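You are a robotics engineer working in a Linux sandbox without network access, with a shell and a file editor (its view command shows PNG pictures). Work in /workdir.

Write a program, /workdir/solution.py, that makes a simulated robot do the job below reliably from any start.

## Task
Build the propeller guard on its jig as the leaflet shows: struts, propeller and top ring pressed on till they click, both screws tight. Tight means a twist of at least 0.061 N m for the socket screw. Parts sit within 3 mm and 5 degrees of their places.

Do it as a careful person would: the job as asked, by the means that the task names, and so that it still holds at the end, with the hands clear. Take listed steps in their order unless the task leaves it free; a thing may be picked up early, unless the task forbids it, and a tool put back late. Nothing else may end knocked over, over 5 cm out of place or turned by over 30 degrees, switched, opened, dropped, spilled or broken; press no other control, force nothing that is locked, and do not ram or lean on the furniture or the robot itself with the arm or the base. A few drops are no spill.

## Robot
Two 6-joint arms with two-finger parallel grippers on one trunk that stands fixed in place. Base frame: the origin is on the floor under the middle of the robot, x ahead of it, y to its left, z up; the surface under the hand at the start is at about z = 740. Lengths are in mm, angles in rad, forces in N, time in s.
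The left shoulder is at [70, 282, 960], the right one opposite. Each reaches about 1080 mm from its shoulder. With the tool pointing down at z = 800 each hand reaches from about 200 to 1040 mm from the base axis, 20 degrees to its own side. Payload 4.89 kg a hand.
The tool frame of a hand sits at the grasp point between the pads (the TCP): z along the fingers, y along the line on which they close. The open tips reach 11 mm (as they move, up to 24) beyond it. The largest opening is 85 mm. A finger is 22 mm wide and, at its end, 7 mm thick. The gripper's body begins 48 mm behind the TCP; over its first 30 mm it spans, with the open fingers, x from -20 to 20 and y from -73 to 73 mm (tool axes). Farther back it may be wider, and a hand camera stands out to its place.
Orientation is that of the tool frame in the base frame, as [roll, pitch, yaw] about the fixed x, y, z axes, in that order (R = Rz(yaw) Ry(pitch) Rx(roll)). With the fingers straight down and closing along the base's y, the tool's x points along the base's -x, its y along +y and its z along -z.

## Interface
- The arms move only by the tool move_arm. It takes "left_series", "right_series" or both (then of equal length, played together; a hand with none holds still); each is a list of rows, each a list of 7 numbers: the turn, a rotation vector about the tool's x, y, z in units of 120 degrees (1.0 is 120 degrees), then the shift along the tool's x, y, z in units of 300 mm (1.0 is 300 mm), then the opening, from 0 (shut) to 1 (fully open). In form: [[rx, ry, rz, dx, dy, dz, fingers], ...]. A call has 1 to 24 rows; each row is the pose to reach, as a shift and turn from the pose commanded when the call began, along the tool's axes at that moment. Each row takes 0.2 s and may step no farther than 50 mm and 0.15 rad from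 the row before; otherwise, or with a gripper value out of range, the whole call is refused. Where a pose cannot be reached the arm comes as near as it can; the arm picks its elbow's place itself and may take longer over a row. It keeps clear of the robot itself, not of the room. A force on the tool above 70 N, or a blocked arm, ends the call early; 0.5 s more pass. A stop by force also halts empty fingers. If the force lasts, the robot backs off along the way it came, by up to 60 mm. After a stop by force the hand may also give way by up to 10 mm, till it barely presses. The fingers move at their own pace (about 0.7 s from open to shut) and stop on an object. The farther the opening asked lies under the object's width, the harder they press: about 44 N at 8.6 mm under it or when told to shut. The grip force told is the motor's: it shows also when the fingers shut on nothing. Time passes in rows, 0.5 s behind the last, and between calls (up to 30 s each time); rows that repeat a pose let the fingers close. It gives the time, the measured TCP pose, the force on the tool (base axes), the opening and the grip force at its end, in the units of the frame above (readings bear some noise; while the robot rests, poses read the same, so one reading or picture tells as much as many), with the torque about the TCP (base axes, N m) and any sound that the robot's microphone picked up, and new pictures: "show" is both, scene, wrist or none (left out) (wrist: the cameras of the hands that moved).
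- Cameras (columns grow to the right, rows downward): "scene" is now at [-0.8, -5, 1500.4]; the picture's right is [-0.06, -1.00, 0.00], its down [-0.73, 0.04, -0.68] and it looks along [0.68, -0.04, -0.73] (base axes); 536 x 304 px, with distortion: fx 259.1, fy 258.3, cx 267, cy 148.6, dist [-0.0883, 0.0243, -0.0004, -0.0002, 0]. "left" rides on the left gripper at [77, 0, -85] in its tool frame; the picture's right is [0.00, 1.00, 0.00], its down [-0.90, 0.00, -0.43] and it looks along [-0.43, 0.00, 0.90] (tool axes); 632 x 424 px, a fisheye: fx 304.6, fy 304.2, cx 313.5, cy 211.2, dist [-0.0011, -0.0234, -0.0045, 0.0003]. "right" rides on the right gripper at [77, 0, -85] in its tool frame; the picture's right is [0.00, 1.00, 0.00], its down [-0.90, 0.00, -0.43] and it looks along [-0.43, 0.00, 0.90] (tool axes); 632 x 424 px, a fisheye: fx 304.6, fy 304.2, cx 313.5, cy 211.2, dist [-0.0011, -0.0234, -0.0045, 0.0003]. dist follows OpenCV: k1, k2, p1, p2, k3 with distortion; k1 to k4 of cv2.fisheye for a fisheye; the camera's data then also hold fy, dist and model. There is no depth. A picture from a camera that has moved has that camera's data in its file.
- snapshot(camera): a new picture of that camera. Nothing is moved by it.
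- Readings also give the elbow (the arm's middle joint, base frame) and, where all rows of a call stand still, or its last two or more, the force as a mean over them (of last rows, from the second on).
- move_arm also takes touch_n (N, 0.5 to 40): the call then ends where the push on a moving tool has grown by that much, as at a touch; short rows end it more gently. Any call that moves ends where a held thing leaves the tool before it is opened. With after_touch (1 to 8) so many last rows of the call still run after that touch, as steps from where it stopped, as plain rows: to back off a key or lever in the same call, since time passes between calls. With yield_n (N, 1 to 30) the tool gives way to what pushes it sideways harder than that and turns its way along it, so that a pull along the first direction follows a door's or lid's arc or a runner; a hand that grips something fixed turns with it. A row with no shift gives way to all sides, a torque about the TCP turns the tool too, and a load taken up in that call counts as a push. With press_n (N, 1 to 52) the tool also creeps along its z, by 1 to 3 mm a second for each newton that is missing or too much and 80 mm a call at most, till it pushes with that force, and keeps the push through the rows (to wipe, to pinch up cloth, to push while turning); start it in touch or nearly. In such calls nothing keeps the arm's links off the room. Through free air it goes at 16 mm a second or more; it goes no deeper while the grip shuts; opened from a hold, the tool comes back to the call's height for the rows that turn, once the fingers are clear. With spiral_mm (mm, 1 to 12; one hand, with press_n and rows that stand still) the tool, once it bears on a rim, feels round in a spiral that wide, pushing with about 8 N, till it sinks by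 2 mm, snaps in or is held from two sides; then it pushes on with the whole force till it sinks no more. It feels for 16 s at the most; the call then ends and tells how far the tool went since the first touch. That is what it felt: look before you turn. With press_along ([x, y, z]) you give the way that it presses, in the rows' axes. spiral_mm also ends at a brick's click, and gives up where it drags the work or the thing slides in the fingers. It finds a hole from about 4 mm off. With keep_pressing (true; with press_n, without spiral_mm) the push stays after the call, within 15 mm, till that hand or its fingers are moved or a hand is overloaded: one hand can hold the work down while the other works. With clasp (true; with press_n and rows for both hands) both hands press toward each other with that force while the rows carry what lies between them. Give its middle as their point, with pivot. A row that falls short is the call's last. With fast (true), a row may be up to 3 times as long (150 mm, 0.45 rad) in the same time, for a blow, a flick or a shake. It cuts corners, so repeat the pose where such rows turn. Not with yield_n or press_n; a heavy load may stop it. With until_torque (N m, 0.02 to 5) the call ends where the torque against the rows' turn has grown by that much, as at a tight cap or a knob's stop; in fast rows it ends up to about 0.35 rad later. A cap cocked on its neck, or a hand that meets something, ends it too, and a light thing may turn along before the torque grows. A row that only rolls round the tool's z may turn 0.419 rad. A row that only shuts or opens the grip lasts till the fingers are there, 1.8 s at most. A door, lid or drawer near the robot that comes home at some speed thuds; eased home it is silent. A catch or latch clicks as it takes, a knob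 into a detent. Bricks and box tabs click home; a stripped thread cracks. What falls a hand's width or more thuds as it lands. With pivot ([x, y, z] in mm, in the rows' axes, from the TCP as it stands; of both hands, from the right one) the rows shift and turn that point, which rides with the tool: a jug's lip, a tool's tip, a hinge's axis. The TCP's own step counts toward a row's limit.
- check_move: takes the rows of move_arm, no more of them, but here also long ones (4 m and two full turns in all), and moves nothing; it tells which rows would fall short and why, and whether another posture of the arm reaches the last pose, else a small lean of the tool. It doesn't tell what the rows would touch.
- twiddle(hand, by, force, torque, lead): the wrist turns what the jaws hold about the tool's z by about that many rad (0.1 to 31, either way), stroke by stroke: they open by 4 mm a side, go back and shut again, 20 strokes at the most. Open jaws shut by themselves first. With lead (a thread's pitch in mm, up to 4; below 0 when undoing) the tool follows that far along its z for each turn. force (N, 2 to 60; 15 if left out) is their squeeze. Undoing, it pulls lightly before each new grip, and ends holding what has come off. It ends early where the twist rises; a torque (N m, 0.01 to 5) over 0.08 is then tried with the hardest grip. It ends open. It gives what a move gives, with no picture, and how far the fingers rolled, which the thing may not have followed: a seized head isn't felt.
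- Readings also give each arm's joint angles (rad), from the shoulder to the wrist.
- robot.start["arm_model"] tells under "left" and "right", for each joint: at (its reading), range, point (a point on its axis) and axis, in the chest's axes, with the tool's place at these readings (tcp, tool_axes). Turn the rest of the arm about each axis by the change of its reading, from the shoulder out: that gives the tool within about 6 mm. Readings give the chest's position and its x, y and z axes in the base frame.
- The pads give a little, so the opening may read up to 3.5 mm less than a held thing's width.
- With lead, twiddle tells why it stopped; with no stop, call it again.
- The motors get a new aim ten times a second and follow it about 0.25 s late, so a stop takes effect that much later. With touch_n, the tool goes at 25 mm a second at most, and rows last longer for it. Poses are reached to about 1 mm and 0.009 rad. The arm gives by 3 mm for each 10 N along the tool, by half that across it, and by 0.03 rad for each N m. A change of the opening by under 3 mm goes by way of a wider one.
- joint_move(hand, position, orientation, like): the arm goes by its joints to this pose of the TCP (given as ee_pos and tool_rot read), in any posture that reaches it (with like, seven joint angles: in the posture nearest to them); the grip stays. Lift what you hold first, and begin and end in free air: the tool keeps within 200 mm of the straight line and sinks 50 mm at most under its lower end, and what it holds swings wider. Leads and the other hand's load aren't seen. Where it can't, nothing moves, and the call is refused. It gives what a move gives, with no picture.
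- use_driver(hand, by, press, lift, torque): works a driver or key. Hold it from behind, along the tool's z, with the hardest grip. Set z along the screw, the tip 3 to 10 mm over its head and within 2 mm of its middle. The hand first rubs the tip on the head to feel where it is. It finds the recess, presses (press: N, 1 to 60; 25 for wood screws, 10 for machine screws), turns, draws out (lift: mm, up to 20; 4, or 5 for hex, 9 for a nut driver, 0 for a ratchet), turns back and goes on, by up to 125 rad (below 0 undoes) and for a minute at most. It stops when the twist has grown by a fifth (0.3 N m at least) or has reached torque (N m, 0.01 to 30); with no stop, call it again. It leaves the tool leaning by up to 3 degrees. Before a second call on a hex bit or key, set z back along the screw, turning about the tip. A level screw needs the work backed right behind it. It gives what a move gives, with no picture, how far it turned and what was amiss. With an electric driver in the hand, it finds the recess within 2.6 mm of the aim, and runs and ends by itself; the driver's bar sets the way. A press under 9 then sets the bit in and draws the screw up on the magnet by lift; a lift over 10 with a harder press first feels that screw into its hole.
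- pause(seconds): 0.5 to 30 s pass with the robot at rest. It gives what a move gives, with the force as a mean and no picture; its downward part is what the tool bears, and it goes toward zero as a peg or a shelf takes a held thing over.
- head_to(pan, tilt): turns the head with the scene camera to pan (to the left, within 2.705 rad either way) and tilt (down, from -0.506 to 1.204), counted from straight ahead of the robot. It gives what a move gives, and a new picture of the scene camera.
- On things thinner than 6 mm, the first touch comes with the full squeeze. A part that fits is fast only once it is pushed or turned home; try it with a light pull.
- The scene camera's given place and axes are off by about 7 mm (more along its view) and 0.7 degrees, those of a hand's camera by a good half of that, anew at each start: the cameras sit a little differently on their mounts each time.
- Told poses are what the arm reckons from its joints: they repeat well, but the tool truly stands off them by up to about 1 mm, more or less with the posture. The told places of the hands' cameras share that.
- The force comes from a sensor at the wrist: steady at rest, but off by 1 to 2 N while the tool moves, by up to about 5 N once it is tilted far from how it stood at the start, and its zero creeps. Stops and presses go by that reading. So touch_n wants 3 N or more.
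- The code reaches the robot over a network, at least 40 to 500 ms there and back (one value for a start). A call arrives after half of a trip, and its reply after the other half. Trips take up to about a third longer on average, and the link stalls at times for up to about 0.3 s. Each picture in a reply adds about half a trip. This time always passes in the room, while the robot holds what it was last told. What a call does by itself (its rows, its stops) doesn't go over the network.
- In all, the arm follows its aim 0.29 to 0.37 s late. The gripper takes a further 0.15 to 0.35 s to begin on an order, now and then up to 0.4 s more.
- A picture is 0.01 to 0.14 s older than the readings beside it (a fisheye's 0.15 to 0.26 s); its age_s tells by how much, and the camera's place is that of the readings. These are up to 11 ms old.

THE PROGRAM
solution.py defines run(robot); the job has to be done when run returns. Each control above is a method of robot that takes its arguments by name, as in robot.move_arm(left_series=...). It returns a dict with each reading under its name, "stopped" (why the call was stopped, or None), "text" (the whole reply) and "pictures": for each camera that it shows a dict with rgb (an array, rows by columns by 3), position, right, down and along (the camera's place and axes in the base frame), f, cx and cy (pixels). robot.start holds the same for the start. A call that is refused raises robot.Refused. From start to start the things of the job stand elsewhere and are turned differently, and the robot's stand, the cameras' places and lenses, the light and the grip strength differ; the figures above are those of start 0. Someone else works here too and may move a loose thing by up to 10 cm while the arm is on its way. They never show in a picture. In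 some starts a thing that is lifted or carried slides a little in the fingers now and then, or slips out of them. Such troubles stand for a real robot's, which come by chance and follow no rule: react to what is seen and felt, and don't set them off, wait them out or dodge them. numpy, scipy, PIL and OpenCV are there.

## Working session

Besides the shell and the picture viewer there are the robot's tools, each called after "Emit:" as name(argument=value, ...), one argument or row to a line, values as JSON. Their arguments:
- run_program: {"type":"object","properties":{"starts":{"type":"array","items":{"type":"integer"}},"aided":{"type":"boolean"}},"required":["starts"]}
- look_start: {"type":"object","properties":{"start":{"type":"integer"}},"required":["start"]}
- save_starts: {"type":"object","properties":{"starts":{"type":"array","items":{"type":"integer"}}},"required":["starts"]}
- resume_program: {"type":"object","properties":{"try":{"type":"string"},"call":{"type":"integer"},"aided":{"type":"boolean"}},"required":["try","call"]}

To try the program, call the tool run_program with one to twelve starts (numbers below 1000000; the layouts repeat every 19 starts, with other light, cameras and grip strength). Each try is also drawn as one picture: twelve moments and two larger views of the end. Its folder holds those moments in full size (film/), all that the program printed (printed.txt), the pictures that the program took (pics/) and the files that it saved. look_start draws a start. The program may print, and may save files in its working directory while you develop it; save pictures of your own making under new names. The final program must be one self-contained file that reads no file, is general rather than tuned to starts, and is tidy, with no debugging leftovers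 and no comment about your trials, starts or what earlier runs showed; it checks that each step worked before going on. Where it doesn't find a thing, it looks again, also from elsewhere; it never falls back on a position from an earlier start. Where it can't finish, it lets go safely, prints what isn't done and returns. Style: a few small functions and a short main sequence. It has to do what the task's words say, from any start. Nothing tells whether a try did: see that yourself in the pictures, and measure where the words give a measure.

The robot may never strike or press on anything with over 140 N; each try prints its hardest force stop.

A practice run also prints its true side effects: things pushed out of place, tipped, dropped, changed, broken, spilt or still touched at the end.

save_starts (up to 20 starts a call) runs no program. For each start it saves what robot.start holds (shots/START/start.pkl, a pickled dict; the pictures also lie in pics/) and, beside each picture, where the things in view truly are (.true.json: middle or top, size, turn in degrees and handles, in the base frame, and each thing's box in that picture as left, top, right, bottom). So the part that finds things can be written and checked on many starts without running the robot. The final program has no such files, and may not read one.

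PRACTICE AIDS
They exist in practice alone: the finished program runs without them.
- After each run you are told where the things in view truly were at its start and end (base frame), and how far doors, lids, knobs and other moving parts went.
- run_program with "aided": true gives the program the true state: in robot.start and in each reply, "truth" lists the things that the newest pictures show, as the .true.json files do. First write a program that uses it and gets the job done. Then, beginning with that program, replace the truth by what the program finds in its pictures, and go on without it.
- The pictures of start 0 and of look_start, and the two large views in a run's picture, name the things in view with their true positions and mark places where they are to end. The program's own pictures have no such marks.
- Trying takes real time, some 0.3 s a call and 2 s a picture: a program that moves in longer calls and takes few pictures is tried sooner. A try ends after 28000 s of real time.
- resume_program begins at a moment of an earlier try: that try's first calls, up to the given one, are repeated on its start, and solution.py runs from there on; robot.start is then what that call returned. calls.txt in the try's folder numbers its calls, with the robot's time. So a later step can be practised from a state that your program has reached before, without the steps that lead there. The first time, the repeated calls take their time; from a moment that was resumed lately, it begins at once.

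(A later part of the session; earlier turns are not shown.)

```bash
cd /workdir && cat src/f_bench.py src/g_plan.py
```

```text
# ---------------------------------------------------------------- the bench and what lies on it

@dataclass(eq=False)
class Item:
    part: Part
    pose: np.ndarray

    def middle(self):
        return apply(self.pose, self.part.middle)

    def pieces(self):
        return self.part.at(self.pose)


def find_jig(robot):
    """Rough pose of the lower ring, from the head camera."""
    for pan in (0.0, 0.3, -0.3):
        view = View(robot.head_to(pan=pan, tilt=0.82)["pictures"]["scene"])
        score, poses = next(Area([view], (400, -450), (1000, 450), 4).search(LOWER_RING))
        if score > 0.4:
            return poses[0]
    raise Trouble("the jig is nowhere to be seen")


def calibrate(hand, rough):
    """Looks at the lower ring from all sides, to find both the ring and the true mount of the hand's camera."""
    hand.travel(hand.upright((*rough[:2, 3], HIGH), -2.7))
    views = [hand.look(hand.within_reach(hand.upright((*rough[:2, 3], TABLE + height), twist) @ shift(y=aside)))
             for twist, height, aside in ((-2.6, 190, 0), (-1.3, 200, 45), (0, 160, -45), (1.3, 170, 45), (2.6, 200, -45))]
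    ring = next(Area(views, rough[:2, 3] - 200, rough[:2, 3] + 200, 4).search(LOWER_RING))[1][0]

    def poses(x):
        return ring @ shift(*x[:2]) @ spin(x[2]), [view.tool @ hand.mount @ frame(x[3:6], x[6:]) for view in views]

    x, shares = fit_edges(LOWER_RING, views, poses, np.repeat((10, 0.1, 8, 0.01), (2, 1, 3, 3)), (14, 10, 7, 5, 3, 2))
    note("calibrate", hand.name, poses(x)[0][:3, 3], x[2] * 1000, np.array(shares))  #dbg
    if np.median(shares) < 0.7:
        raise Trouble("the lower ring does not show clearly")
    ring, cameras = poses(x)
    for view, camera in zip(views, cameras):
        view.pose = camera
    hand.mount = hand.mount @ frame(x[3:6], x[6:])
    return ring, views


def identify(area, part, count, taken=None):
    """The likeliest places of such parts in the area, each with how sure it is."""
    hints, found = list(area.search(part, 2 * count + 1)), []
    if part.fallen and taken is not None:
        hints += area.search(part, 2 * count + 1, taken)
    for score, pose in ((score, pose) for score, poses in hints if score > 0.25 for pose in poses):
        middle = apply(pose, [part.middle])
        views = sorted((view for view in area.views if view.index(view.project(middle))[2][0]),
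                       key=lambda view: norm(view.pose[:3, 3] - middle))[:3]
        if views:
            wobble = 0.1 if part.fallen and tilt_of(pose) > 1 else part.wobble
            pose, share = max((refine(part, pose, views, (3, 3, wobble * 30, wobble, wobble, 0.1), reaches)
                               for reaches in [(6, 4, 3, 2), (12, 8, 5, 3, 2)][:1 + (score > 0.6)]), key=lambda fit: fit[1])
            if part is MIDDLE_RING:
                pose = cradle_outward(pose, area.views)
            found.append((score ** 2 * share, Item(part, pose)))
            log_fit("identify", found[-1][1], views, score, share)  #dbg
    found.sort(key=lambda pair: -pair[0])
    return [(sureness, item) for k, (sureness, item) in enumerate(found)
            if all(norm(item.middle() - better.middle()) > 20 for _, better in found[:k])][:count]


def disc(radius):
    return cv2.getStructuringElement(cv2.MORPH_ELLIPSE, (2 * round(radius / CELL) + 1,) * 2)


class Bench:
    """Knows the jig, the parts on it (`built`), the parts about it (`loose`) and how high all else stands."""

    def __init__(self, robot):
        self.robot, self.hands = robot, [Hand(robot, "left"), Hand(robot, "right")]
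        self.loose, self.built = [], []

    def use(self, hand):
        for other in self.hands:
            if other is not hand:
                other.park()

    def get_bearings(self):
        self.use(None)
        self.jig, views = find_jig(self.robot), []
        for hand in self.hands:
            self.use(hand)
            self.jig, seen = calibrate(hand, self.jig)
            views += seen + self.sweep(hand, 0)
        self.built = [Item(LOWER_RING, self.jig)]
        area = self.area(views)
        self.map_heights(area)
        self.take_stock(area)
        key = next(item for item in self.loose if item.part is KEY)
        self.holder = shift(*key.pose[:2, 3], TABLE + 5) @ spin(turn_of(key.pose)[2])

    def sweep(self, hand, aside):
        """Pictures of the hand's own half of the table."""
        self.use(hand)
        spots = np.array([(30, 130), (-150, 110), (-260, 220), (-260, 370), (-130, 460), (30, 430), (0, 280), (150, 220)]) + aside
        poses = [hand.within_reach(shift(*self.jig[:2, 3] + spot * (1, hand.side), HIGH) @ DOWN) for spot in spots]
        hand.travel(poses[0])
        return [hand.look(pose) for pose in poses]

    def area(self, views):
        return Area(views, self.jig[:2, 3] - (290, 620), self.jig[:2, 3] + (340, 620), CELL)

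    def taken(self, area, without):
        return self.skyline(without)[tuple(self.cells(area.grid.reshape(-1, 2)).T)].reshape(area.grid.shape[:2]) > 2

    def search_table(self, part, aside):
        """Looks over the whole table for the parts of this kind that are not built in yet."""
        area = self.area([view for hand in self.hands for view in self.sweep(hand, aside)])
        self.loose = [item for item in self.loose if item.part is not part]
        found = [item for _, item in identify(area, part, KIT[part] + 2, self.taken(area, None)) if self.is_loose(item)]
        self.loose += found[:KIT[part] + 1 - sum(item.part is part for item in self.built)]

    def is_loose(self, item):
        return norm(item.middle()[:2] - self.jig[:2, 3]) > 115

    def map_heights(self, area):
        """Heights of all that stands on the table. Wide things, like the leaflet, are taken to lean back."""
        self.grid, self.heights = area.grid, np.full(area.grid.shape[:2], 300, np.float32)
        self.carve(area.views)
        self.table = np.zeros(self.heights.shape, np.uint8)
        cv2.fillConvexPoly(self.table, cv2.convexHull(cv2.findNonZero(np.uint8(self.heights == 0))), 1)
        self.table = cv2.erode(self.table, disc(30))
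        self.heights *= self.table
        solid, ahead = self.heights > 0, self.grid[..., 0]
        depth = ahead - np.maximum.accumulate(np.where(solid, 0, ahead), 0)
        wide = cv2.dilate(cv2.erode(np.uint8(solid), disc(20)), disc(40)) > 0
        self.heights[wide] = np.minimum(self.heights, 5 + 2 * depth)[wide]
        self.heights[norm(self.grid - self.jig[:2, 3], axis=2) < 120] = self.jig[2, 3] - TABLE

    def take_stock(self, area):
        """Finds the loose parts and takes them out of the map of heights."""
        for part, count in KIT.items():
            crowded = cv2.dilate(self.relief(self.loose), disc(8)) > 0
            self.loose += [item for sureness, item in identify(area, part, count + 2 * (count > 1)) if sureness > 0.08
                           and not (count > 1 and crowded[tuple(self.cells(item.middle()[None])[0])])][:count]
        for item in self.loose:
            self.clear_under(item)

    def clear_under(self, item):
        low, high = np.percentile(np.concatenate(item.pieces())[:, 2] - TABLE, (0, 100))
        under = cv2.dilate(self.relief([item]), disc(3 + 0.12 * high)) > 0
        under &= norm(self.grid - self.jig[:2, 3], axis=2) > 120
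        self.heights[under] = np.minimum(self.heights[under], low if low > 3 else 0)

    def carve(self, views):
        """Lowers each cell's height to the level at which some view sees the bare table through it."""
        spots, heights = self.grid.reshape(-1, 2), self.heights.reshape(-1)
        for view, level in product(views, np.r_[0:30:2, 30:120:10, 120:300:30]):
            cells = np.flatnonzero(heights > level)
            row, column, seen = view.index(view.project(np.c_[spots[cells], np.full(len(cells), TABLE + level)]))
            heights[cells[seen & (view.colours[row, column, GREEN] > 0.9)]] = level

    def cells(self, points):
        return np.clip(np.rint((points[:, :2] - self.grid[0, 0]) / CELL), 0, np.array(self.heights.shape) - 1).astype(np.int32)

    def relief(self, items):
        """Heights of these items over the table, cell by cell."""
        heights = np.zeros_like(self.heights)
        for piece in sorted((piece for item in items for piece in item.pieces()), key=lambda piece: piece[:, 2].max()):
            cv2.fillConvexPoly(heights, cv2.convexHull(self.cells(piece)[:, ::-1].copy()), piece[:, 2].max() - TABLE)
        return heights

    def skyline(self, without):
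        return np.maximum(self.heights, self.relief([item for item in self.loose + self.built if item is not without]))

    def inspect(self, hand, item):
        """Takes a close look at the item. If it does not show, looks from more sides and then round about."""
        self.use(hand)
        spot, views, hand.opening = item.middle()[:2], [], 85.0
        others = [other for other in self.loose if other is not item and other.part is item.part]
        for twists, reach in (((-0.9, 0.9), 20), ((2.4, -2.4), 130)):
            poses = [hand.upright((*spot, LOW + reach / 5), twist) for twist in twists]
            hand.travel(poses[0])
            views += [hand.look(pose) for pose in poses]
            area = Area(views, spot - reach - item.part.radius, spot + reach + item.part.radius, CELL)
            for sureness, found in identify(area, item.part, min(len(others), 2) + 1, self.taken(area, item)):
                known = any(norm(other.middle() - found.middle()) < 15 for other in others)
                if sureness > SURE and norm(found.middle()[:2] - spot) < 1.2 * reach and self.is_loose(found) and not known:
                    item.pose = found.pose
                    self.carve(views)
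                    self.clear_under(item)
                    note("inspect", item.part.name, item.middle(), np.degrees(tilt_of(item.pose)), sureness, len(views))  #dbg
                    return True
        self.loose.remove(item)
        note("inspect failed", item.part.name, item.middle())  #dbg
        return False

    def correction(self, view, clutter=()):
        """The move that takes the jig from where it is believed to be to where this view shows it."""
        anchor = self.built[0 if len(self.built) < 8 else 7]
        others = [piece for item in self.built if item is not anchor for piece in item.pieces()] + list(clutter)
        pose, share = refine(anchor.part, anchor.pose, [view], (0.5, 0.5, 0.1, 0.001, 0.001, 0.005), others=others)
        log_fit("anchor", Item(anchor.part, pose), [view], share, (pose - anchor.pose)[:3, 3], turn_of(pose @ inv(anchor.pose)) * 1000)  #dbg
        return pose @ inv(anchor.pose) if share > 0.4 else np.eye(4)

    def check(self, hold):
        """Makes sure that the item which was just let go is seen to sit on its target."""
        hand, part, hand.opening = hold.hand, hold.part, 85.0
        spot = apply(hold.target, part.middle)[:2]
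        twists = sorted((-0.9, 0.9), key=lambda twist: abs(twist - hand.posture(hand.aim)[2]))
        views = [hand.look(hand.upright((*spot, LOW), twist)) for twist in twists]
        if part is SCREW:
            pose, share = refine(SCREW_HEAD, hold.target, views, (1, 1, 0.3, 0.01, 0.01, 0.01))
        else:
            pose, share = refine(part, hold.target, views, (2, 2, 2, 0.03, 0.03, 0.05))
        error = inv(hold.target) @ pose
        log_fit("shows", Item(part, pose), views, share, (pose - hold.target)[:3, 3], turn_of(error) * 1000)  #dbg
        if share < 0.3 or norm(error[:3, 3]) > 2.8:
            self.loose.append(Item(part, pose))
            raise Trouble(f"the {part.name} does not sit right")


# ---------------------------------------------------------------- choosing a grasp

def hand_points(grasp):
    """Points that fill the gripper, its camera and the wrist, in the tool frame."""
    boxes = hand_boxes(grasp.width, grasp.opening) + [box(60, 98, -22, 22, -122, -78), box(-55, -20, -25, 25, -127, -80),
                                                      box(20, 60, -22, 22, -122, -90), box(-30, 30, -37, 37, -160, -90)]
    lattices = [[np.linspace(a, b, int((b - a) / pitch) + 2) for a, b in zip(corners.min(0), corners.max(0))]
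                for corners in boxes for pitch in [4 if corners[:, 2].max() > -10 else 9]]
    return np.concatenate([np.stack(np.meshgrid(*axes), 3).reshape(-1, 3) for axes in lattices])


@dataclass
class Plan:
    """The item, counted as turned by `turn` about its axis, is taken with the tool at `pick` and brought to `target`."""
    cost: float
    hand: Hand
    grasp: Grasp
    turn: float
    pick: np.ndarray
    target: np.ndarray = None


class Planner:
    """Weighs the ways to move an item by the room that they leave and by the strain on the arm."""

    def __init__(self, bench, item, coming=()):
        self.bench, self.item, self.skyline = bench, item, np.maximum(bench.skyline(item), bench.relief(coming))
        self.margins = [(cost, TABLE + 1 + cv2.dilate(self.skyline + (self.skyline > 0) * np.float32(margin / 3), disc(margin)))
                        for cost, margin in ((0, 10), (1, 6), (2.5, 4), (5, 2))]

    def cost(self, hand, tool, points):
        lean, (_, stretch, twist) = tilt_of(tool @ DOWN), hand.posture(raised(tool, LOW))
        if lean > 0.95 or not (hand.reaches(tool) and hand.reaches(raised(tool, LOW))):
            return np.inf
        points = apply(tool, points)
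        cells = tuple(self.bench.cells(points).T)
        room = next((cost for cost, heights in self.margins if (points[:, 2] > heights[cells]).all()), np.inf)
        return room + 3 * lean + max(stretch - 770, 0) / 15 + 0.05 * twist ** 2

    def ways(self, hand, grasp, pose):
        """The possible ways to hold the part at this pose, as (cost, turn about its axis, twist of the wrist)."""
        points, turns = hand_points(grasp), np.arange(self.item.part.turns) * 2 * np.pi / self.item.part.turns
        tools = [pose @ spin(turn) @ grasp.tool for turn in turns]
        costs = [self.cost(hand, tool, points) for tool in tools]
        return [(cost, turn, hand.posture(tool)[2]) for cost, turn, tool in zip(costs, turns, tools) if cost < np.inf]

    def direct(self, target):
        """The best plan that brings the item straight to the target, if there is one."""
        plans, pose = [], self.item.pose
        for hand, grasp in product(self.bench.hands, self.item.part.grasps):
            picks = self.ways(hand, grasp, pose) if grasp.exact else []
            places = self.ways(hand, grasp, shift(z=self.item.part.drop - 1) @ target) if picks else []
            if places:
                cost, start, end = min((a + b + 0.15 * abs(first - last), start, end)
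                                       for (a, start, first), (b, end, last) in product(picks, places))
                plans.append(Plan(cost + grasp.cost + hand.parked, hand, grasp, start, pose @ spin(start) @ grasp.tool,
                                  target @ spin(end)))
        return min(plans, key=lambda plan: plan.cost, default=None)

    def resting_place(self, hand, inside):
        """The item's pose, shifted onto a free spot of the table near the jig and within this hand's reach."""
        pose, jig, part = self.item.pose, self.bench.jig[:2, 3], self.item.part
        free = (self.skyline == 0) & (self.bench.table > 0) & (norm(self.bench.grid - jig, axis=2) > 160)
        room = cv2.distanceTransform(np.uint8(free), cv2.DIST_L2, 5)[::5, ::5].ravel() * CELL
        spots, middle = self.bench.grid[::5, ::5].reshape(-1, 2), apply(pose, part.middle)
        costs = norm(spots - jig - (-60, 200 * hand.side), axis=1) + 10 * np.maximum(max(part.radius + 10, 45) - room, 0)
        for spot in spots[np.argsort(costs)[:400]]:
            place = shift(*spot - middle[:2], TABLE - apply(pose, part.corners)[:, 2].min()) @ pose
            if hand.reaches(raised(place @ inv(inside), LOW)):
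                return place
        raise Trouble(f"there is no free place for the {part.name}")

    def aside(self):
        """The best plan that merely moves the item to a free place, where it can be taken anew."""
        middle, lean = self.item.middle(), np.cross(self.item.pose[:3, 2], (0, 0, 1)) * (tilt_of(self.item.pose) < 0.7)
        level = frame(middle, lean) @ shift(*-middle) @ self.item.pose
        plans = [Plan(cost + grasp.cost + hand.parked, hand, grasp, turn, level @ spin(turn) @ grasp.tool)
                 for hand, grasp in product(self.bench.hands, self.item.part.grasps)
                 for cost, turn, _ in self.ways(hand, grasp, level)]
        return min(plans, key=lambda plan: plan.cost, default=None)
```

```bash
cd /workdir && cat src/a_geometry.py src/b_parts.py src/c_sight.py
```

```text
"""Builds the propeller guard on its jig. Lengths are in mm; poses are 4 x 4 matrices in the base frame."""
from dataclasses import dataclass, field
from itertools import product, takewhile

import cv2
import numpy as np
from numpy.linalg import inv, norm
from scipy.spatial.transform import Rotation

TABLE = 740.0
CLEAR, LOW, HIGH = TABLE + 145, TABLE + 165, TABLE + 260  # what is carried stays over CLEAR, the TCP over LOW
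CELL = 2.0
STROKE = np.radians(300)
SURE = 0.22
GIVE = 0.4  # mm by which the arm gives for each newton along the tool
DOWN = np.diag([-1.0, 1.0, -1.0, 1.0])


class Trouble(Exception):
    """A step did not work out, but may be tried again."""


class Hopeless(Exception):
    """A step cannot be done."""


# ---------------------------------------------------------------- poses and shapes

def frame(place=(0, 0, 0), turn=(0, 0, 0)):
    pose = np.eye(4)
    pose[:3, :3] = Rotation.from_rotvec(turn).as_matrix()
    pose[:3, 3] = place
    return pose


def shift(x=0.0, y=0.0, z=0.0):
    return frame((x, y, z))


def spin(angle):
    return frame(turn=(0, 0, angle))


def raised(pose, height):
    return shift(z=max(height - pose[2, 3], 0.0)) @ pose


def turn_of(pose):
    return Rotation.from_matrix(pose[:3, :3]).as_rotvec()


def tilt_of(pose):
    return np.arccos(np.clip(pose[2, 2], -1, 1))


def apply(pose, points):
    return np.asarray(points) @ pose[:3, :3].T + pose[:3, 3]


def circle(radius, z, count, x=0.0, y=0.0):
    angles = np.arange(count) * 2 * np.pi / count
    return np.c_[x + radius * np.cos(angles), y + radius * np.sin(angles), np.full(count, z)]


def rod(radius, z0, z1, x=0.0, y=0.0, top=None):
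    return np.r_[circle(radius, z0, 24, x, y), circle(top or radius, z1, 24, x, y)]


def box(x0, x1, y0, y1, z0, z1):
    return np.array(list(product((x0, x1), (y0, y1), (z0, z1))), float)


def hoop(thickness):
    """A flat guard ring, as convex pieces."""
    rims = np.stack([circle(r, z, 60) for r in (94, 108) for z in (0, thickness)], 1)
    return list(np.concatenate([rims, np.roll(rims, 1, 0)], 1))


# ---------------------------------------------------------------- the parts and the hand

GREEN, ANY, DARK, GREY, PALE, WARM, TEAL, RED = range(8)
HOLES = circle(101, 0, 6)[:, :2]
MISSES = np.r_[np.zeros((2, 3)), circle(0.9, 0, 4), circle(1.8, 0, 8)]


def fingertip(opening):
    """How far the fingertips reach beyond the TCP."""
    return np.interp(opening, (20, 40, 72, 85), (24, 22, 15, 11))


def hand_boxes(shut, opened):
    """The room that the gripper takes in the tool frame while its opening lies between these two."""
    tip, near, far = fingertip(shut), shut / 2, opened / 2
    knuckle = 64 + opened / 8
    finger = [(11, far + 7, tip - 6, tip), (11, far + 12, tip - 38, tip - 6), (20, far + 22, tip - 45, tip - 38),
              (20, min(far + 34, 75), tip - 60, tip - 45), (20, knuckle, -49, min(tip - 60, -40))]
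    boxes = [box(-x, x, side * near, side * y, z0, z1) for x, y, z0, z1 in finger for side in (1, -1)]
    return boxes + [box(-20, 20, -knuckle, knuckle, -90, -48)]


@dataclass(eq=False)
class Grasp:
    """A pinch at a point of a part, `inset` behind the fingertips and `aside` from the middle of the pads."""
    point: tuple
    width: float
    inset: float
    turn: float = 0.0
    lean: float = 0.0
    aside: float = 0.0
    cost: float = 0.0
    exact: bool = True

    def __post_init__(self):
        self.opening = min(self.width + 12, 85)
        self.tool = (shift(*self.point) @ spin(np.radians(self.turn)) @ frame(turn=(0, np.radians(self.lean), 0))
                     @ DOWN @ shift(-self.aside, 0, self.inset - fingertip(self.width)))


@dataclass(eq=False)
class Part:
    """`pieces` are convex. `marks` are points with the colour that shows there. `rests` are the ways in which
    it stands or lies over the table, tipped by `wobble` or so, and `fallen` those after a fall. It looks the
    same after 1 / `turns` of a turn. It may be let go `drop` over its seat."""
    name: str
    pieces: list
    marks: list
    grasps: list = field(default_factory=list)
    rests: list = field(default_factory=lambda: [np.eye(4)])
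    fallen: list = field(default_factory=list)
    turns: int = 1
    wobble: float = 0.01
    loose_turn: float = 0.01
    drop: float = 2.5
    clicks: bool = False
    dark: bool = True

    def __post_init__(self):
        self.corners = np.concatenate(self.pieces)
        self.middle = (self.corners.min(0) + self.corners.max(0)) / 2
        self.radius = norm(self.corners - self.middle, axis=1).max()

    def at(self, pose):
        return [apply(pose, piece) for piece in self.pieces]


def lying(height, middle, lean=90.0):
    """Rest of a part on its side, with the point `middle` of its axis at this height."""
    return frame((0, 0, height), (np.radians(lean), 0, 0)) @ shift(z=-middle)


def axis(z0, z1, count):
    return np.linspace((0, 0, z0), (0, 0, z1), count)


def sleeve(radius, z0, z1, count):
    return np.concatenate([circle(radius, z, 8) for z in np.linspace(z0, z1, count)])


def spokes(xs, ys, z):
    return np.array([(x, y, z) for x in xs for y in ys], float)


def blades():
    stations = ((9, 5.3), (18, 6.6), (30, 9.4), (45, 9.8), (60, 8.6), (75, 6.5), (85, 3.7), (89, 0.9))
    cuts = [[(r, half * np.cos(0.4 - r / 318), 5 + half * np.sin(0.4 - r / 318) + skin)
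             for half in (-chord, chord) for skin in (-0.6, 0.6)] for r, chord in stations]
    return [np.array(a + b) * (side, side, 1) for a, b in zip(cuts, cuts[1:]) for side in (1, -1)]


def handle():
    corner = np.concatenate([circle(5 * np.cos(a), 5 * np.sin(a), 8) for a in np.linspace(-1.57, 1.57, 5)])
    return np.concatenate([corner + point for point in box(-25, 25, -3, 3, 92, 98)])


BAND = hoop(2.5) + [rod(9.5, 0, 2.5, x, y) for x, y in HOLES]
BESIDE_BAND = np.r_[circle(86, 1, 18), circle(117, 1, 18)]
LOWER_RING = Part(
    "lower ring", BAND + [rod(8, 0, 11.7, x, y) for x, y in HOLES],
    [(DARK, circle(101, 1, 24)), (WARM, np.r_[circle(84, 0, 18), circle(40, 0, 6)]), (GREEN, circle(128, -8, 18))],
    rests=[shift(z=8.5)], turns=72)
STRUT = Part(
    "strut", [rod(4, 0, 8), rod(6.5, 8, 39), rod(4.5, 39, 101), rod(3, 101, 108), rod(3, 108, 110, top=2)],
    [(GREY, axis(3, 56, 6)), (GREY, axis(64, 107, 5)), (GREY, axis(11, 105, 2))]
    + [(GREEN, axis(20, 100, 5) + (x, 0, 0)) for x in (-13, 13)],
    [Grasp((0, 0, 70), 9, 14, lean=lean, cost=abs(lean) / 15) for lean in (0, 15, -15)]
    + [Grasp((0, 0, z), 9 if z > 39 else 13, 3.3, lean=-45, aside=-7.7, cost=5) for z in (30, 55, 70, 85)],
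    rests=[shift(z=7)], fallen=[lying(5.6, 55, 91.5)], turns=24, clicks=True, dark=False)
MIDDLE_RING = Part(
    "middle ring", BAND + [box(-96, 96, -6, 6, 0, 2.5), box(-11, 11, -96, 96, 0, 2.5), box(-36, 36, -20, 20, 0, 15),
                           box(-12, 12, -107, -95, 0, 14.5)],
    [(DARK, circle(101, 1, 24)), (GREEN, BESIDE_BAND), (DARK, spokes((-28, 28), (-13, 13), 12)),
     (DARK, np.r_[spokes((-80, -60, 60, 80), (0,), 1), spokes((-7, 7), (-75, -45, 45, 75), 1)]),
     (GREEN, np.r_[spokes((-75, 75), (-13, 13), 1), spokes((-19, 19), (-70, 70), 1)])],
    [Grasp((0, 0, 9), 72, 4.3, turn=turn, lean=lean, cost=abs(lean) / 10)
     for turn in (90, 270) for lean in (0, 8, -8, 16, -16)])
TUBE = Part(
    "tube", [rod(8, -85, 65), rod(12, 65, 85)],
    [(DARK, axis(-78, 58, 10)), (WARM, axis(69, 81, 3)), (GREEN, sleeve(22, -60, 60, 3)), (DARK, axis(-82, 61, 2)),
     (GREEN, axis(-91, 93, 2))],
    [Grasp((0, 0, z), 16, inset, lean=side * (90 + lean), cost=abs(lean) / 10 + (z < 0) + 2 * (inset < 5))
     for z in (15, -15) for inset in (6.5, 3.5) for side in (1, -1) for lean in (0, 15, -15)]
    + [Grasp((0, 0, z), 24 if z > 65 else 16, 4, lean=lean, cost=abs(z) / 15, exact=False)
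       for z in (50, 75, 82, -45, -60, -70, -80) for lean in (90, -90)],
    rests=[lying(10, 0, 88.5), lying(20, 0)], turns=36, wobble=0.03, drop=3.5, dark=False)
CLAMP = Part(
    "motor clamp", [box(-36, 36, -20, 20, 0, 12), rod(17.4, 12, 33), rod(2.5, 33, 42.5)],
    [(ANY, spokes((-31, -22, 22, 31), (-15, 15), 10)), (TEAL, circle(15, 28, 12)),
     (GREEN, np.r_[spokes((-44, 44), (-12, 12), 4), spokes((-26, 26), (-28, 28), 4)])],
    [Grasp((0, 0, 23), 34.8, 8.5 - abs(lean) / 6, turn=turn, lean=lean, cost=abs(lean) / 10)
     for turn in (0, 45, 90, 135) for lean in (0, 15, -15)]
    + [Grasp((0, 0, 25), 34.8, 3.5, turn=turn, lean=-45, aside=-4, cost=5) for turn in (90, 270)],
    fallen=[lying(19.5, 12, 97)], turns=2, loose_turn=0.05, dark=False)
SCREW = Part(
    "screw", [rod(2.5, 0, 16), rod(4.25, 16, 21)],
    [(ANY, axis(4, 19, 6)), (GREEN, axis(-8, 29, 2))] + [(GREEN, sleeve(10, 2, 14, 2)[k::8]) for k in range(8)],
    [Grasp((0, 0, 18.5), 8.5, 10 - abs(lean) / 5, lean=lean, aside=aside, cost=abs(lean) / 8)
     for aside in (5, -5) for lean in (0, 12, -12, 24, -24, 36, -36)]
    + [Grasp((0, 0, 18.5), 8.5, 2.1, lean=-45, aside=-8.9, cost=5)],
    fallen=[lying(3.5, 10.5, 84)], turns=24, drop=9.0, dark=False)
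PROPELLER = Part(
    "propeller", [rod(10, 0, 13.2), rod(10, 13.2, 17.2, top=4.8)] + blades(),
    [(PALE, spokes((-55, -35, 0, 35, 55), (0,), 6)), (PALE, spokes((-80, -70), (0,), 5)), (PALE, spokes((70, 80), (0,), 5)),
     (GREEN, spokes((-70, -45, 45, 70), (-17, 17), 5)), (GREEN, spokes((-95, 95), (0,), 5))],
    [Grasp((0, 0, 7), 20, inset, cost=5 - inset) for inset in (5, 2)] + [Grasp((35, 0, 5), 18, 3, cost=6, exact=False)],
    rests=[np.eye(4)] + [frame((0, 0, 12), (roll, 0, 0)) @ shift(z=-7) for roll in (-0.45, 0.45)],
    turns=2, wobble=0.15, loose_turn=0.1, clicks=True, dark=False)
TOP_RING = Part(
    "top ring", BAND + [rod(7.9, 0, 13, x, y) for x, y in HOLES],
    [(DARK, circle(101, 1, 24)[np.arange(24) % 4 > 0]), (WARM, circle(101, 10, 6)), (GREEN, BESIDE_BAND)],
    [Grasp((101, 0, 8.5), 15.8, 4.7, turn=turn) for turn in (90, 270)], turns=6, loose_turn=0.05, drop=4.0)
KEY = Part(
    "hex key", [rod(2.15, 0, 88), handle()],
    [(RED, spokes((-25, -12, 0, 12, 25), (-4, 4), 99)), (ANY, axis(60, 80, 3)),
     (GREEN, np.r_[spokes((-24, 0, 24), (-15, 15), 99), spokes((-38, 38), (0,), 99)])],
    [Grasp((0, 0, 95), 16, 24)]
    + [Grasp((0, 0, 95), 60, 4.2, turn=90, lean=-45, aside=-6.8, cost=5)],
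    rests=[shift(z=5)], fallen=[lying(8, 95, 86.5)], turns=2, wobble=0.003, drop=3.0, dark=False)
SCREW_HEAD = Part("screw", SCREW.pieces[1:], [], dark=False)
KIT = {MIDDLE_RING: 1, TUBE: 1, CLAMP: 1, KEY: 1, PROPELLER: 1, TOP_RING: 1, STRUT: 6, SCREW: 2}


# ---------------------------------------------------------------- pictures

def ramp(values, low, high):
    return np.clip((values - low) / (high - low), 0, 1)


def colour_classes(rgb):
    """How much each pixel belongs to each class, judged against the green of the table in the same picture."""
    red, green, blue = np.log(cv2.GaussianBlur(rgb.astype(np.float32), (0, 0), 0.8) + 8).transpose(2, 0, 1)
    hues = np.dstack([red - green, blue - green, green])
    bright = hues[green > np.log(60)]
    table = np.median(bright[bright[:, :2].sum(1) < np.percentile(bright[:, :2].sum(1), 15)], 0)
    table = np.median(bright[norm(bright[:, :2] - table[:2], axis=1) < 0.06], 0)
    red, blue, light = (hues - table).transpose(2, 0, 1)
    thing, warm = ramp(np.hypot(red, blue), 0.045, 0.12), ramp(red - blue, 0.2, 0.35)
    dark = ramp(-light, 0.3, 0.55)
    plain = thing * (1 - warm)
    grey = ramp(-light, 0.12, 0.28) * ramp(light, -0.95, -0.75)
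    return np.dstack([1 - thing, thing, plain * dark, plain * grey, plain * (1 - dark), warm, ramp(-red, 0.03, 0.15),
                      ramp(red, 0.5, 0.9) * ramp(blue, -0.3, -0.1)])


def contrast(slopes):
    """Strength of colour edges; a change toward green or away from it counts most."""
    return norm(slopes, axis=-1) + 2 * np.abs(slopes @ (-0.5, 1, -0.5))


def camera_pose(picture):
    pose = shift(*picture["position"])
    pose[:3, :3] = Rotation.from_matrix(np.c_[picture["right"], picture["down"], picture["along"]]).as_matrix()
    return pose


class View:
    """A picture with its camera. `blind` marks the pixels that show only the fingers or the rim of the lens."""

    def __init__(self, picture, hand=None):
        self.fisheye, self.distortion = picture["model"] == "fisheye", np.array(picture["dist"])
        self.focal, self.centre = np.array([picture["f"], picture["fy"]]), np.array([picture["cx"], picture["cy"]])
        self.image = cv2.GaussianBlur(picture["rgb"].astype(np.float32), (0, 0), 0.7)
        self.colours, self.grain = colour_classes(picture["rgb"]), np.median(contrast(np.diff(self.image[::4], axis=1)))
        self.blind = np.zeros(self.image.shape[:2], np.uint8)
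        self.pose = hand.pose @ hand.mount if hand else camera_pose(picture)
        self.number = len(LOG) - 1  #dbg
        if hand:
            self.tool = hand.pose
            self.blind = self.cover([apply(hand.pose, b) for b in hand_boxes(hand.width, hand.width)])[::2, ::2].copy()
            self.blind[norm(np.indices(self.blind.shape)[::-1].transpose(1, 2, 0) - self.centre, axis=2) > 305] = 1

    def pixels(self, local):
        """Pixels of points given in the camera's frame."""
        radius = np.hypot(local[:, 0], local[:, 1]) + 1e-9
        angle = np.minimum(np.arctan2(radius, local[:, 2]), 1.4)
        ray, terms = (angle, self.distortion) if self.fisheye else (np.tan(angle), self.distortion[:2])
        return local[:, :2] * (ray * np.polyval([*terms[::-1], 1], ray * ray) / radius)[:, None] * self.focal + self.centre

    def project(self, points):
        return self.pixels(apply(inv(self.pose), points))

    def index(self, pixels):
        """Rows and columns of these pixels, and which of them show the scene."""
        exact = np.rint(pixels).astype(int)
        column, row = np.clip(exact, 3, np.array(self.blind.shape[::-1]) - 4).T
        return row, column, (column == exact[:, 0]) & (row == exact[:, 1]) & (self.blind[row, column] == 0)

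    def contours(self, pieces):
        """Points along the contour of each convex piece, a few pixels apart."""
        to_camera = inv(self.pose)
        for piece in pieces:
            local = apply(to_camera, piece)
            if local[:, 2].min() > 3:
                hull = cv2.convexHull((300 * local[:, :2] / local[:, 2:]).astype(np.float32), returnPoints=False)[:, 0]
                corners, pixels = piece[hull], self.pixels(local[hull])
                counts = np.maximum(norm(np.roll(pixels, -1, 0) - pixels, axis=1) // 4, 1).astype(int)
                steps = np.repeat((np.roll(corners, -1, 0) - corners) / counts[:, None], counts, 0)
                yield corners[0] + np.cumsum(steps, 0)

    def cover(self, pieces):
        """Mask of the pieces, at twice the size of the picture."""
        mask = np.zeros(np.array(self.blind.shape) * 2, np.uint8)
        for contour in self.contours(pieces):
            cv2.fillPoly(mask, [np.rint(self.project(contour) * 16 + 4).astype(np.int32)], 1, shift=3)
        return mask

    def outline(self, pieces, clutter):
        """Points on the free silhouette of the pieces, with their pixels and outward normals."""
        contours = list(self.contours(pieces)) or [np.zeros((2, 3))]
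        starts, ends = np.concatenate(contours), np.concatenate([np.roll(c, -1, 0) for c in contours])
        points, along = (starts + ends) / 2, self.project(ends) - self.project(starts)
        pixels, lengths = self.project(points), norm(along, axis=1)
        normals = along[:, ::-1] * (1, -1) / (lengths[:, None] + 1e-9)
        mask, keep = self.cover(pieces) | clutter, np.diff(np.cumsum(np.minimum(lengths, 2)) // 2, prepend=0) > 0
        for distance in (1.2, 2.5):
            keep &= self.index(pixels + distance * normals)[2]
            column, row = np.clip(np.rint(2 * (pixels + distance * normals) + 0.5).astype(int), 0,
                                  np.array(mask.shape[::-1]) - 1).T
            keep &= mask[row, column] == 0
        return points[keep], pixels[keep], normals[keep]

    def edges(self, pixels, normals, reach, dark):
        """How far along each normal the strongest near edge lies, and whether there is one."""
        steps = np.arange(-reach - 1, reach + 1.01, 0.5)
        spots = (pixels[:, None] + normals[:, None] * steps[:, None]).astype(np.float32)
        profile = cv2.remap(self.image, spots[..., 0], spots[..., 1], cv2.INTER_LINEAR, borderMode=cv2.BORDER_REPLICATE)
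        slope, steps = profile[:, 2:] - profile[:, :-2], steps[2:-2]
        slope = slope @ (0.6, 0.6, 0.3) if dark else contrast(slope)
        before, here, after = slope[:, :-2], slope[:, 1:-1], slope[:, 2:]
        peaks = (here >= before) & (here >= after) & (here > 3 + 1.5 * self.grain)
        strength = np.where(peaks, here * np.exp(-(steps / reach) ** 2 / 2), 0)
        best = np.arange(len(pixels)), strength.argmax(1)
        fine = (before - after)[best] / np.minimum((before - 2 * here + after)[best], -1e-6)
        return steps[best[1]] + 0.25 * np.clip(fine, -1, 1), strength[best] > 0


def fit_edges(part, views, poses, spread, reaches, others=()):
    """Finds the parameters for which the part's silhouette lies on edges in the views. `poses(x)` gives the pose of
    the part and of each camera. Returns the parameters and, for each view, the share of the silhouette that fits."""
    x, clutter = np.zeros(len(spread)), [view.cover(others) for view in views]
    for reach in reaches:
        pose, cameras = poses(x)
        matches, counts = [], []
        for view, camera, mask in zip(views, cameras, clutter):
            points, pixels, normals = view.outline(part.at(view.pose @ inv(camera) @ pose), mask)
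            points = apply(camera @ inv(view.pose), points)
            offsets, found = view.edges(pixels, normals, reach, part.dark) if len(points) else ([], np.zeros(0, bool))
            matches.append((apply(inv(pose), points[found]), (pixels + normals * np.c_[offsets])[found], normals[found]))
            counts.append(max(len(points), 12))

        def misfits(x):
            pose, cameras = poses(x)
            return [((view.pixels(apply(inv(camera) @ pose, points)) - pixels) * normals).sum(1)
                    for view, camera, (points, pixels, normals) in zip(views, cameras, matches)]

        for _ in range(4):
            misfit = np.concatenate(misfits(x))
            slopes = np.stack([np.concatenate(misfits(x + 1e-3 * step)) - misfit for step in np.diag(spread)], 1) / 1e-3
            weighted = slopes.T / (1 + (misfit / max(reach / 5, 0.5)) ** 2)
            x = x - spread * np.linalg.solve(weighted @ slopes + np.eye(len(x)), weighted @ misfit + x / spread)
    return x, [np.sum(np.abs(misfit) < 0.8) / count for misfit, count in zip(misfits(x), counts)]


def refine(part, pose, views, spread, reaches=(6, 4, 3, 2), pivot=None, others=()):
    """The pose near this one that fits the views best, and the share of the silhouette that fits.
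    `spread` is the doubt in shift and turn about the pivot; each camera may be off a little, too."""
    pivot = shift(*apply(pose, part.middle)) if pivot is None else pivot
    cameras, local = [view.pose for view in views], inv(pivot) @ pose

    def poses(x):
        return pivot @ frame(x[:3], x[3:6]) @ local, [shift(*d) @ c for d, c in zip(x[6:].reshape(-1, 3), cameras)]

    play = 0.15 if len(views) > 1 else 1e-3
    x, shares = fit_edges(part, views, poses, np.r_[spread, [play] * 3 * len(views)], reaches, others)
    return poses(x)[0], np.mean(shares)


def colours_at(views, points):
    """Colour classes at these points; near views count more. A thing has to show in most views, free room in some."""
    total, weights = np.zeros((len(points), 8), np.float32), np.full(len(points), 1e-3, np.float32)
    for view in views:
        local = apply(inv(view.pose), points).astype(np.float32)
        row, column, seen = view.index(view.pixels(local))
        weight = seen * (1e5 / (local * local).sum(1)) ** 2
        total += view.colours[row, column] * weight[:, None]
        weights += weight
    means = total / weights[:, None]
    return np.c_[np.minimum(1.5 * means[:, GREEN], 1), means[:, ANY:] ** 2]


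def cradle_outward(pose, views):
    """The middle ring's pose, or that turned by half: whichever has the black cradle on its rim in the right place."""
    foot, lead = apply(pose, spokes((-9, -3, 3, 9), (-104, -101, -98, 98, 101, 104), 3)), 0.0
    for view in views:
        row, column, seen = view.index(view.project(foot))
        blue = np.log(view.image[row, column, 2] + 5).reshape(4, 2, 3).mean((0, 2))
        lead += seen.all() * (blue[1] - blue[0])
    note("cradle", lead) #dbg
    return pose if lead > 0 else pose @ spin(np.pi)


class Area:
    """A rectangle of the table as several views show it, in which parts can be searched for."""

    def __init__(self, views, low, high, cell):
        self.views, self.cell, self.layers = views, cell, {}
        self.grid = np.stack(np.meshgrid(*[np.arange(a, b, cell) for a, b in zip(low, high)], indexing="ij"), 2)

    def layer(self, height):
        level = round(height / 4) * 4
        if level not in self.layers:
            flat = self.grid.reshape(-1, 2)
            colours = colours_at(self.views, np.c_[flat, np.full(len(flat), TABLE + level)])
            self.layers[level] = np.ascontiguousarray(colours.T).reshape(8, *self.grid.shape[:2])
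        return self.layers[level]

    def scores(self, part, pose):
        """Likeness of the part, turned and raised as in this pose, over each cell."""
        rows, columns = self.grid.shape[:2]
        score = np.ones((rows, columns), np.float32)
        for colour, points in part.marks:
            total = np.zeros_like(score)
            for x, y, z in apply(pose, points):
                i, j = round(x / self.cell), round(y / self.cell)
                if abs(i) < rows and abs(j) < columns:
                    total[max(-i, 0):rows - max(i, 0), max(-j, 0):columns - max(j, 0)] += \
                        self.layer(z)[colour, max(i, 0):rows + min(i, 0), max(j, 0):columns + min(j, 0)]
            score *= total / len(points)
        return score ** (1 / 3) * 0.9 + cv2.GaussianBlur(score, (0, 0), 1.5) ** (1 / 3) * 0.1

    def search(self, part, count=1, taken=None):
        """The likeliest places of the part: for each one, its likeness and the poses worth a closer fit.
        Given a mask of the cells that are taken, it looks for a fallen part in the others."""
        poses = []
        for rest in part.rests if taken is None else part.fallen:
            span = 2 * np.pi / (part.turns if tilt_of(rest) < 1 else 1)
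            steps = 1 if span < 0.3 else int(span * part.radius / (2.5 * self.cell)) + 1
            poses.append([spin(yaw) @ rest for yaw in np.arange(steps) * span / steps])
        best, which = np.zeros((2, len(poses), *self.grid.shape[:2]), np.float32)
        for r, turned in enumerate(poses):
            for k, pose in enumerate(turned):
                score = self.scores(part, pose)
                which[r][score > best[r]] = k
                np.maximum(best[r], score, out=best[r])
        if taken is not None:
            best[:, taken] = 0
        for _ in range(count):
            top, spot = best.max(), self.grid[np.unravel_index(best.argmax(), best.shape)[1:]]
            near = norm(self.grid - spot, axis=2) < 25
            cells = [np.unravel_index((scores * near).argmax(), near.shape) for scores in best]
            turns = (0,) if taken is None else (0, np.pi)
            yield top, [shift(*self.grid[cell], TABLE) @ spin(turn) @ poses[r][int(which[r][cell])]
                        for r, cell in enumerate(cells) if best[r][cell] >= 0.85 * top for turn in turns]
            best[:, near] = 0
```

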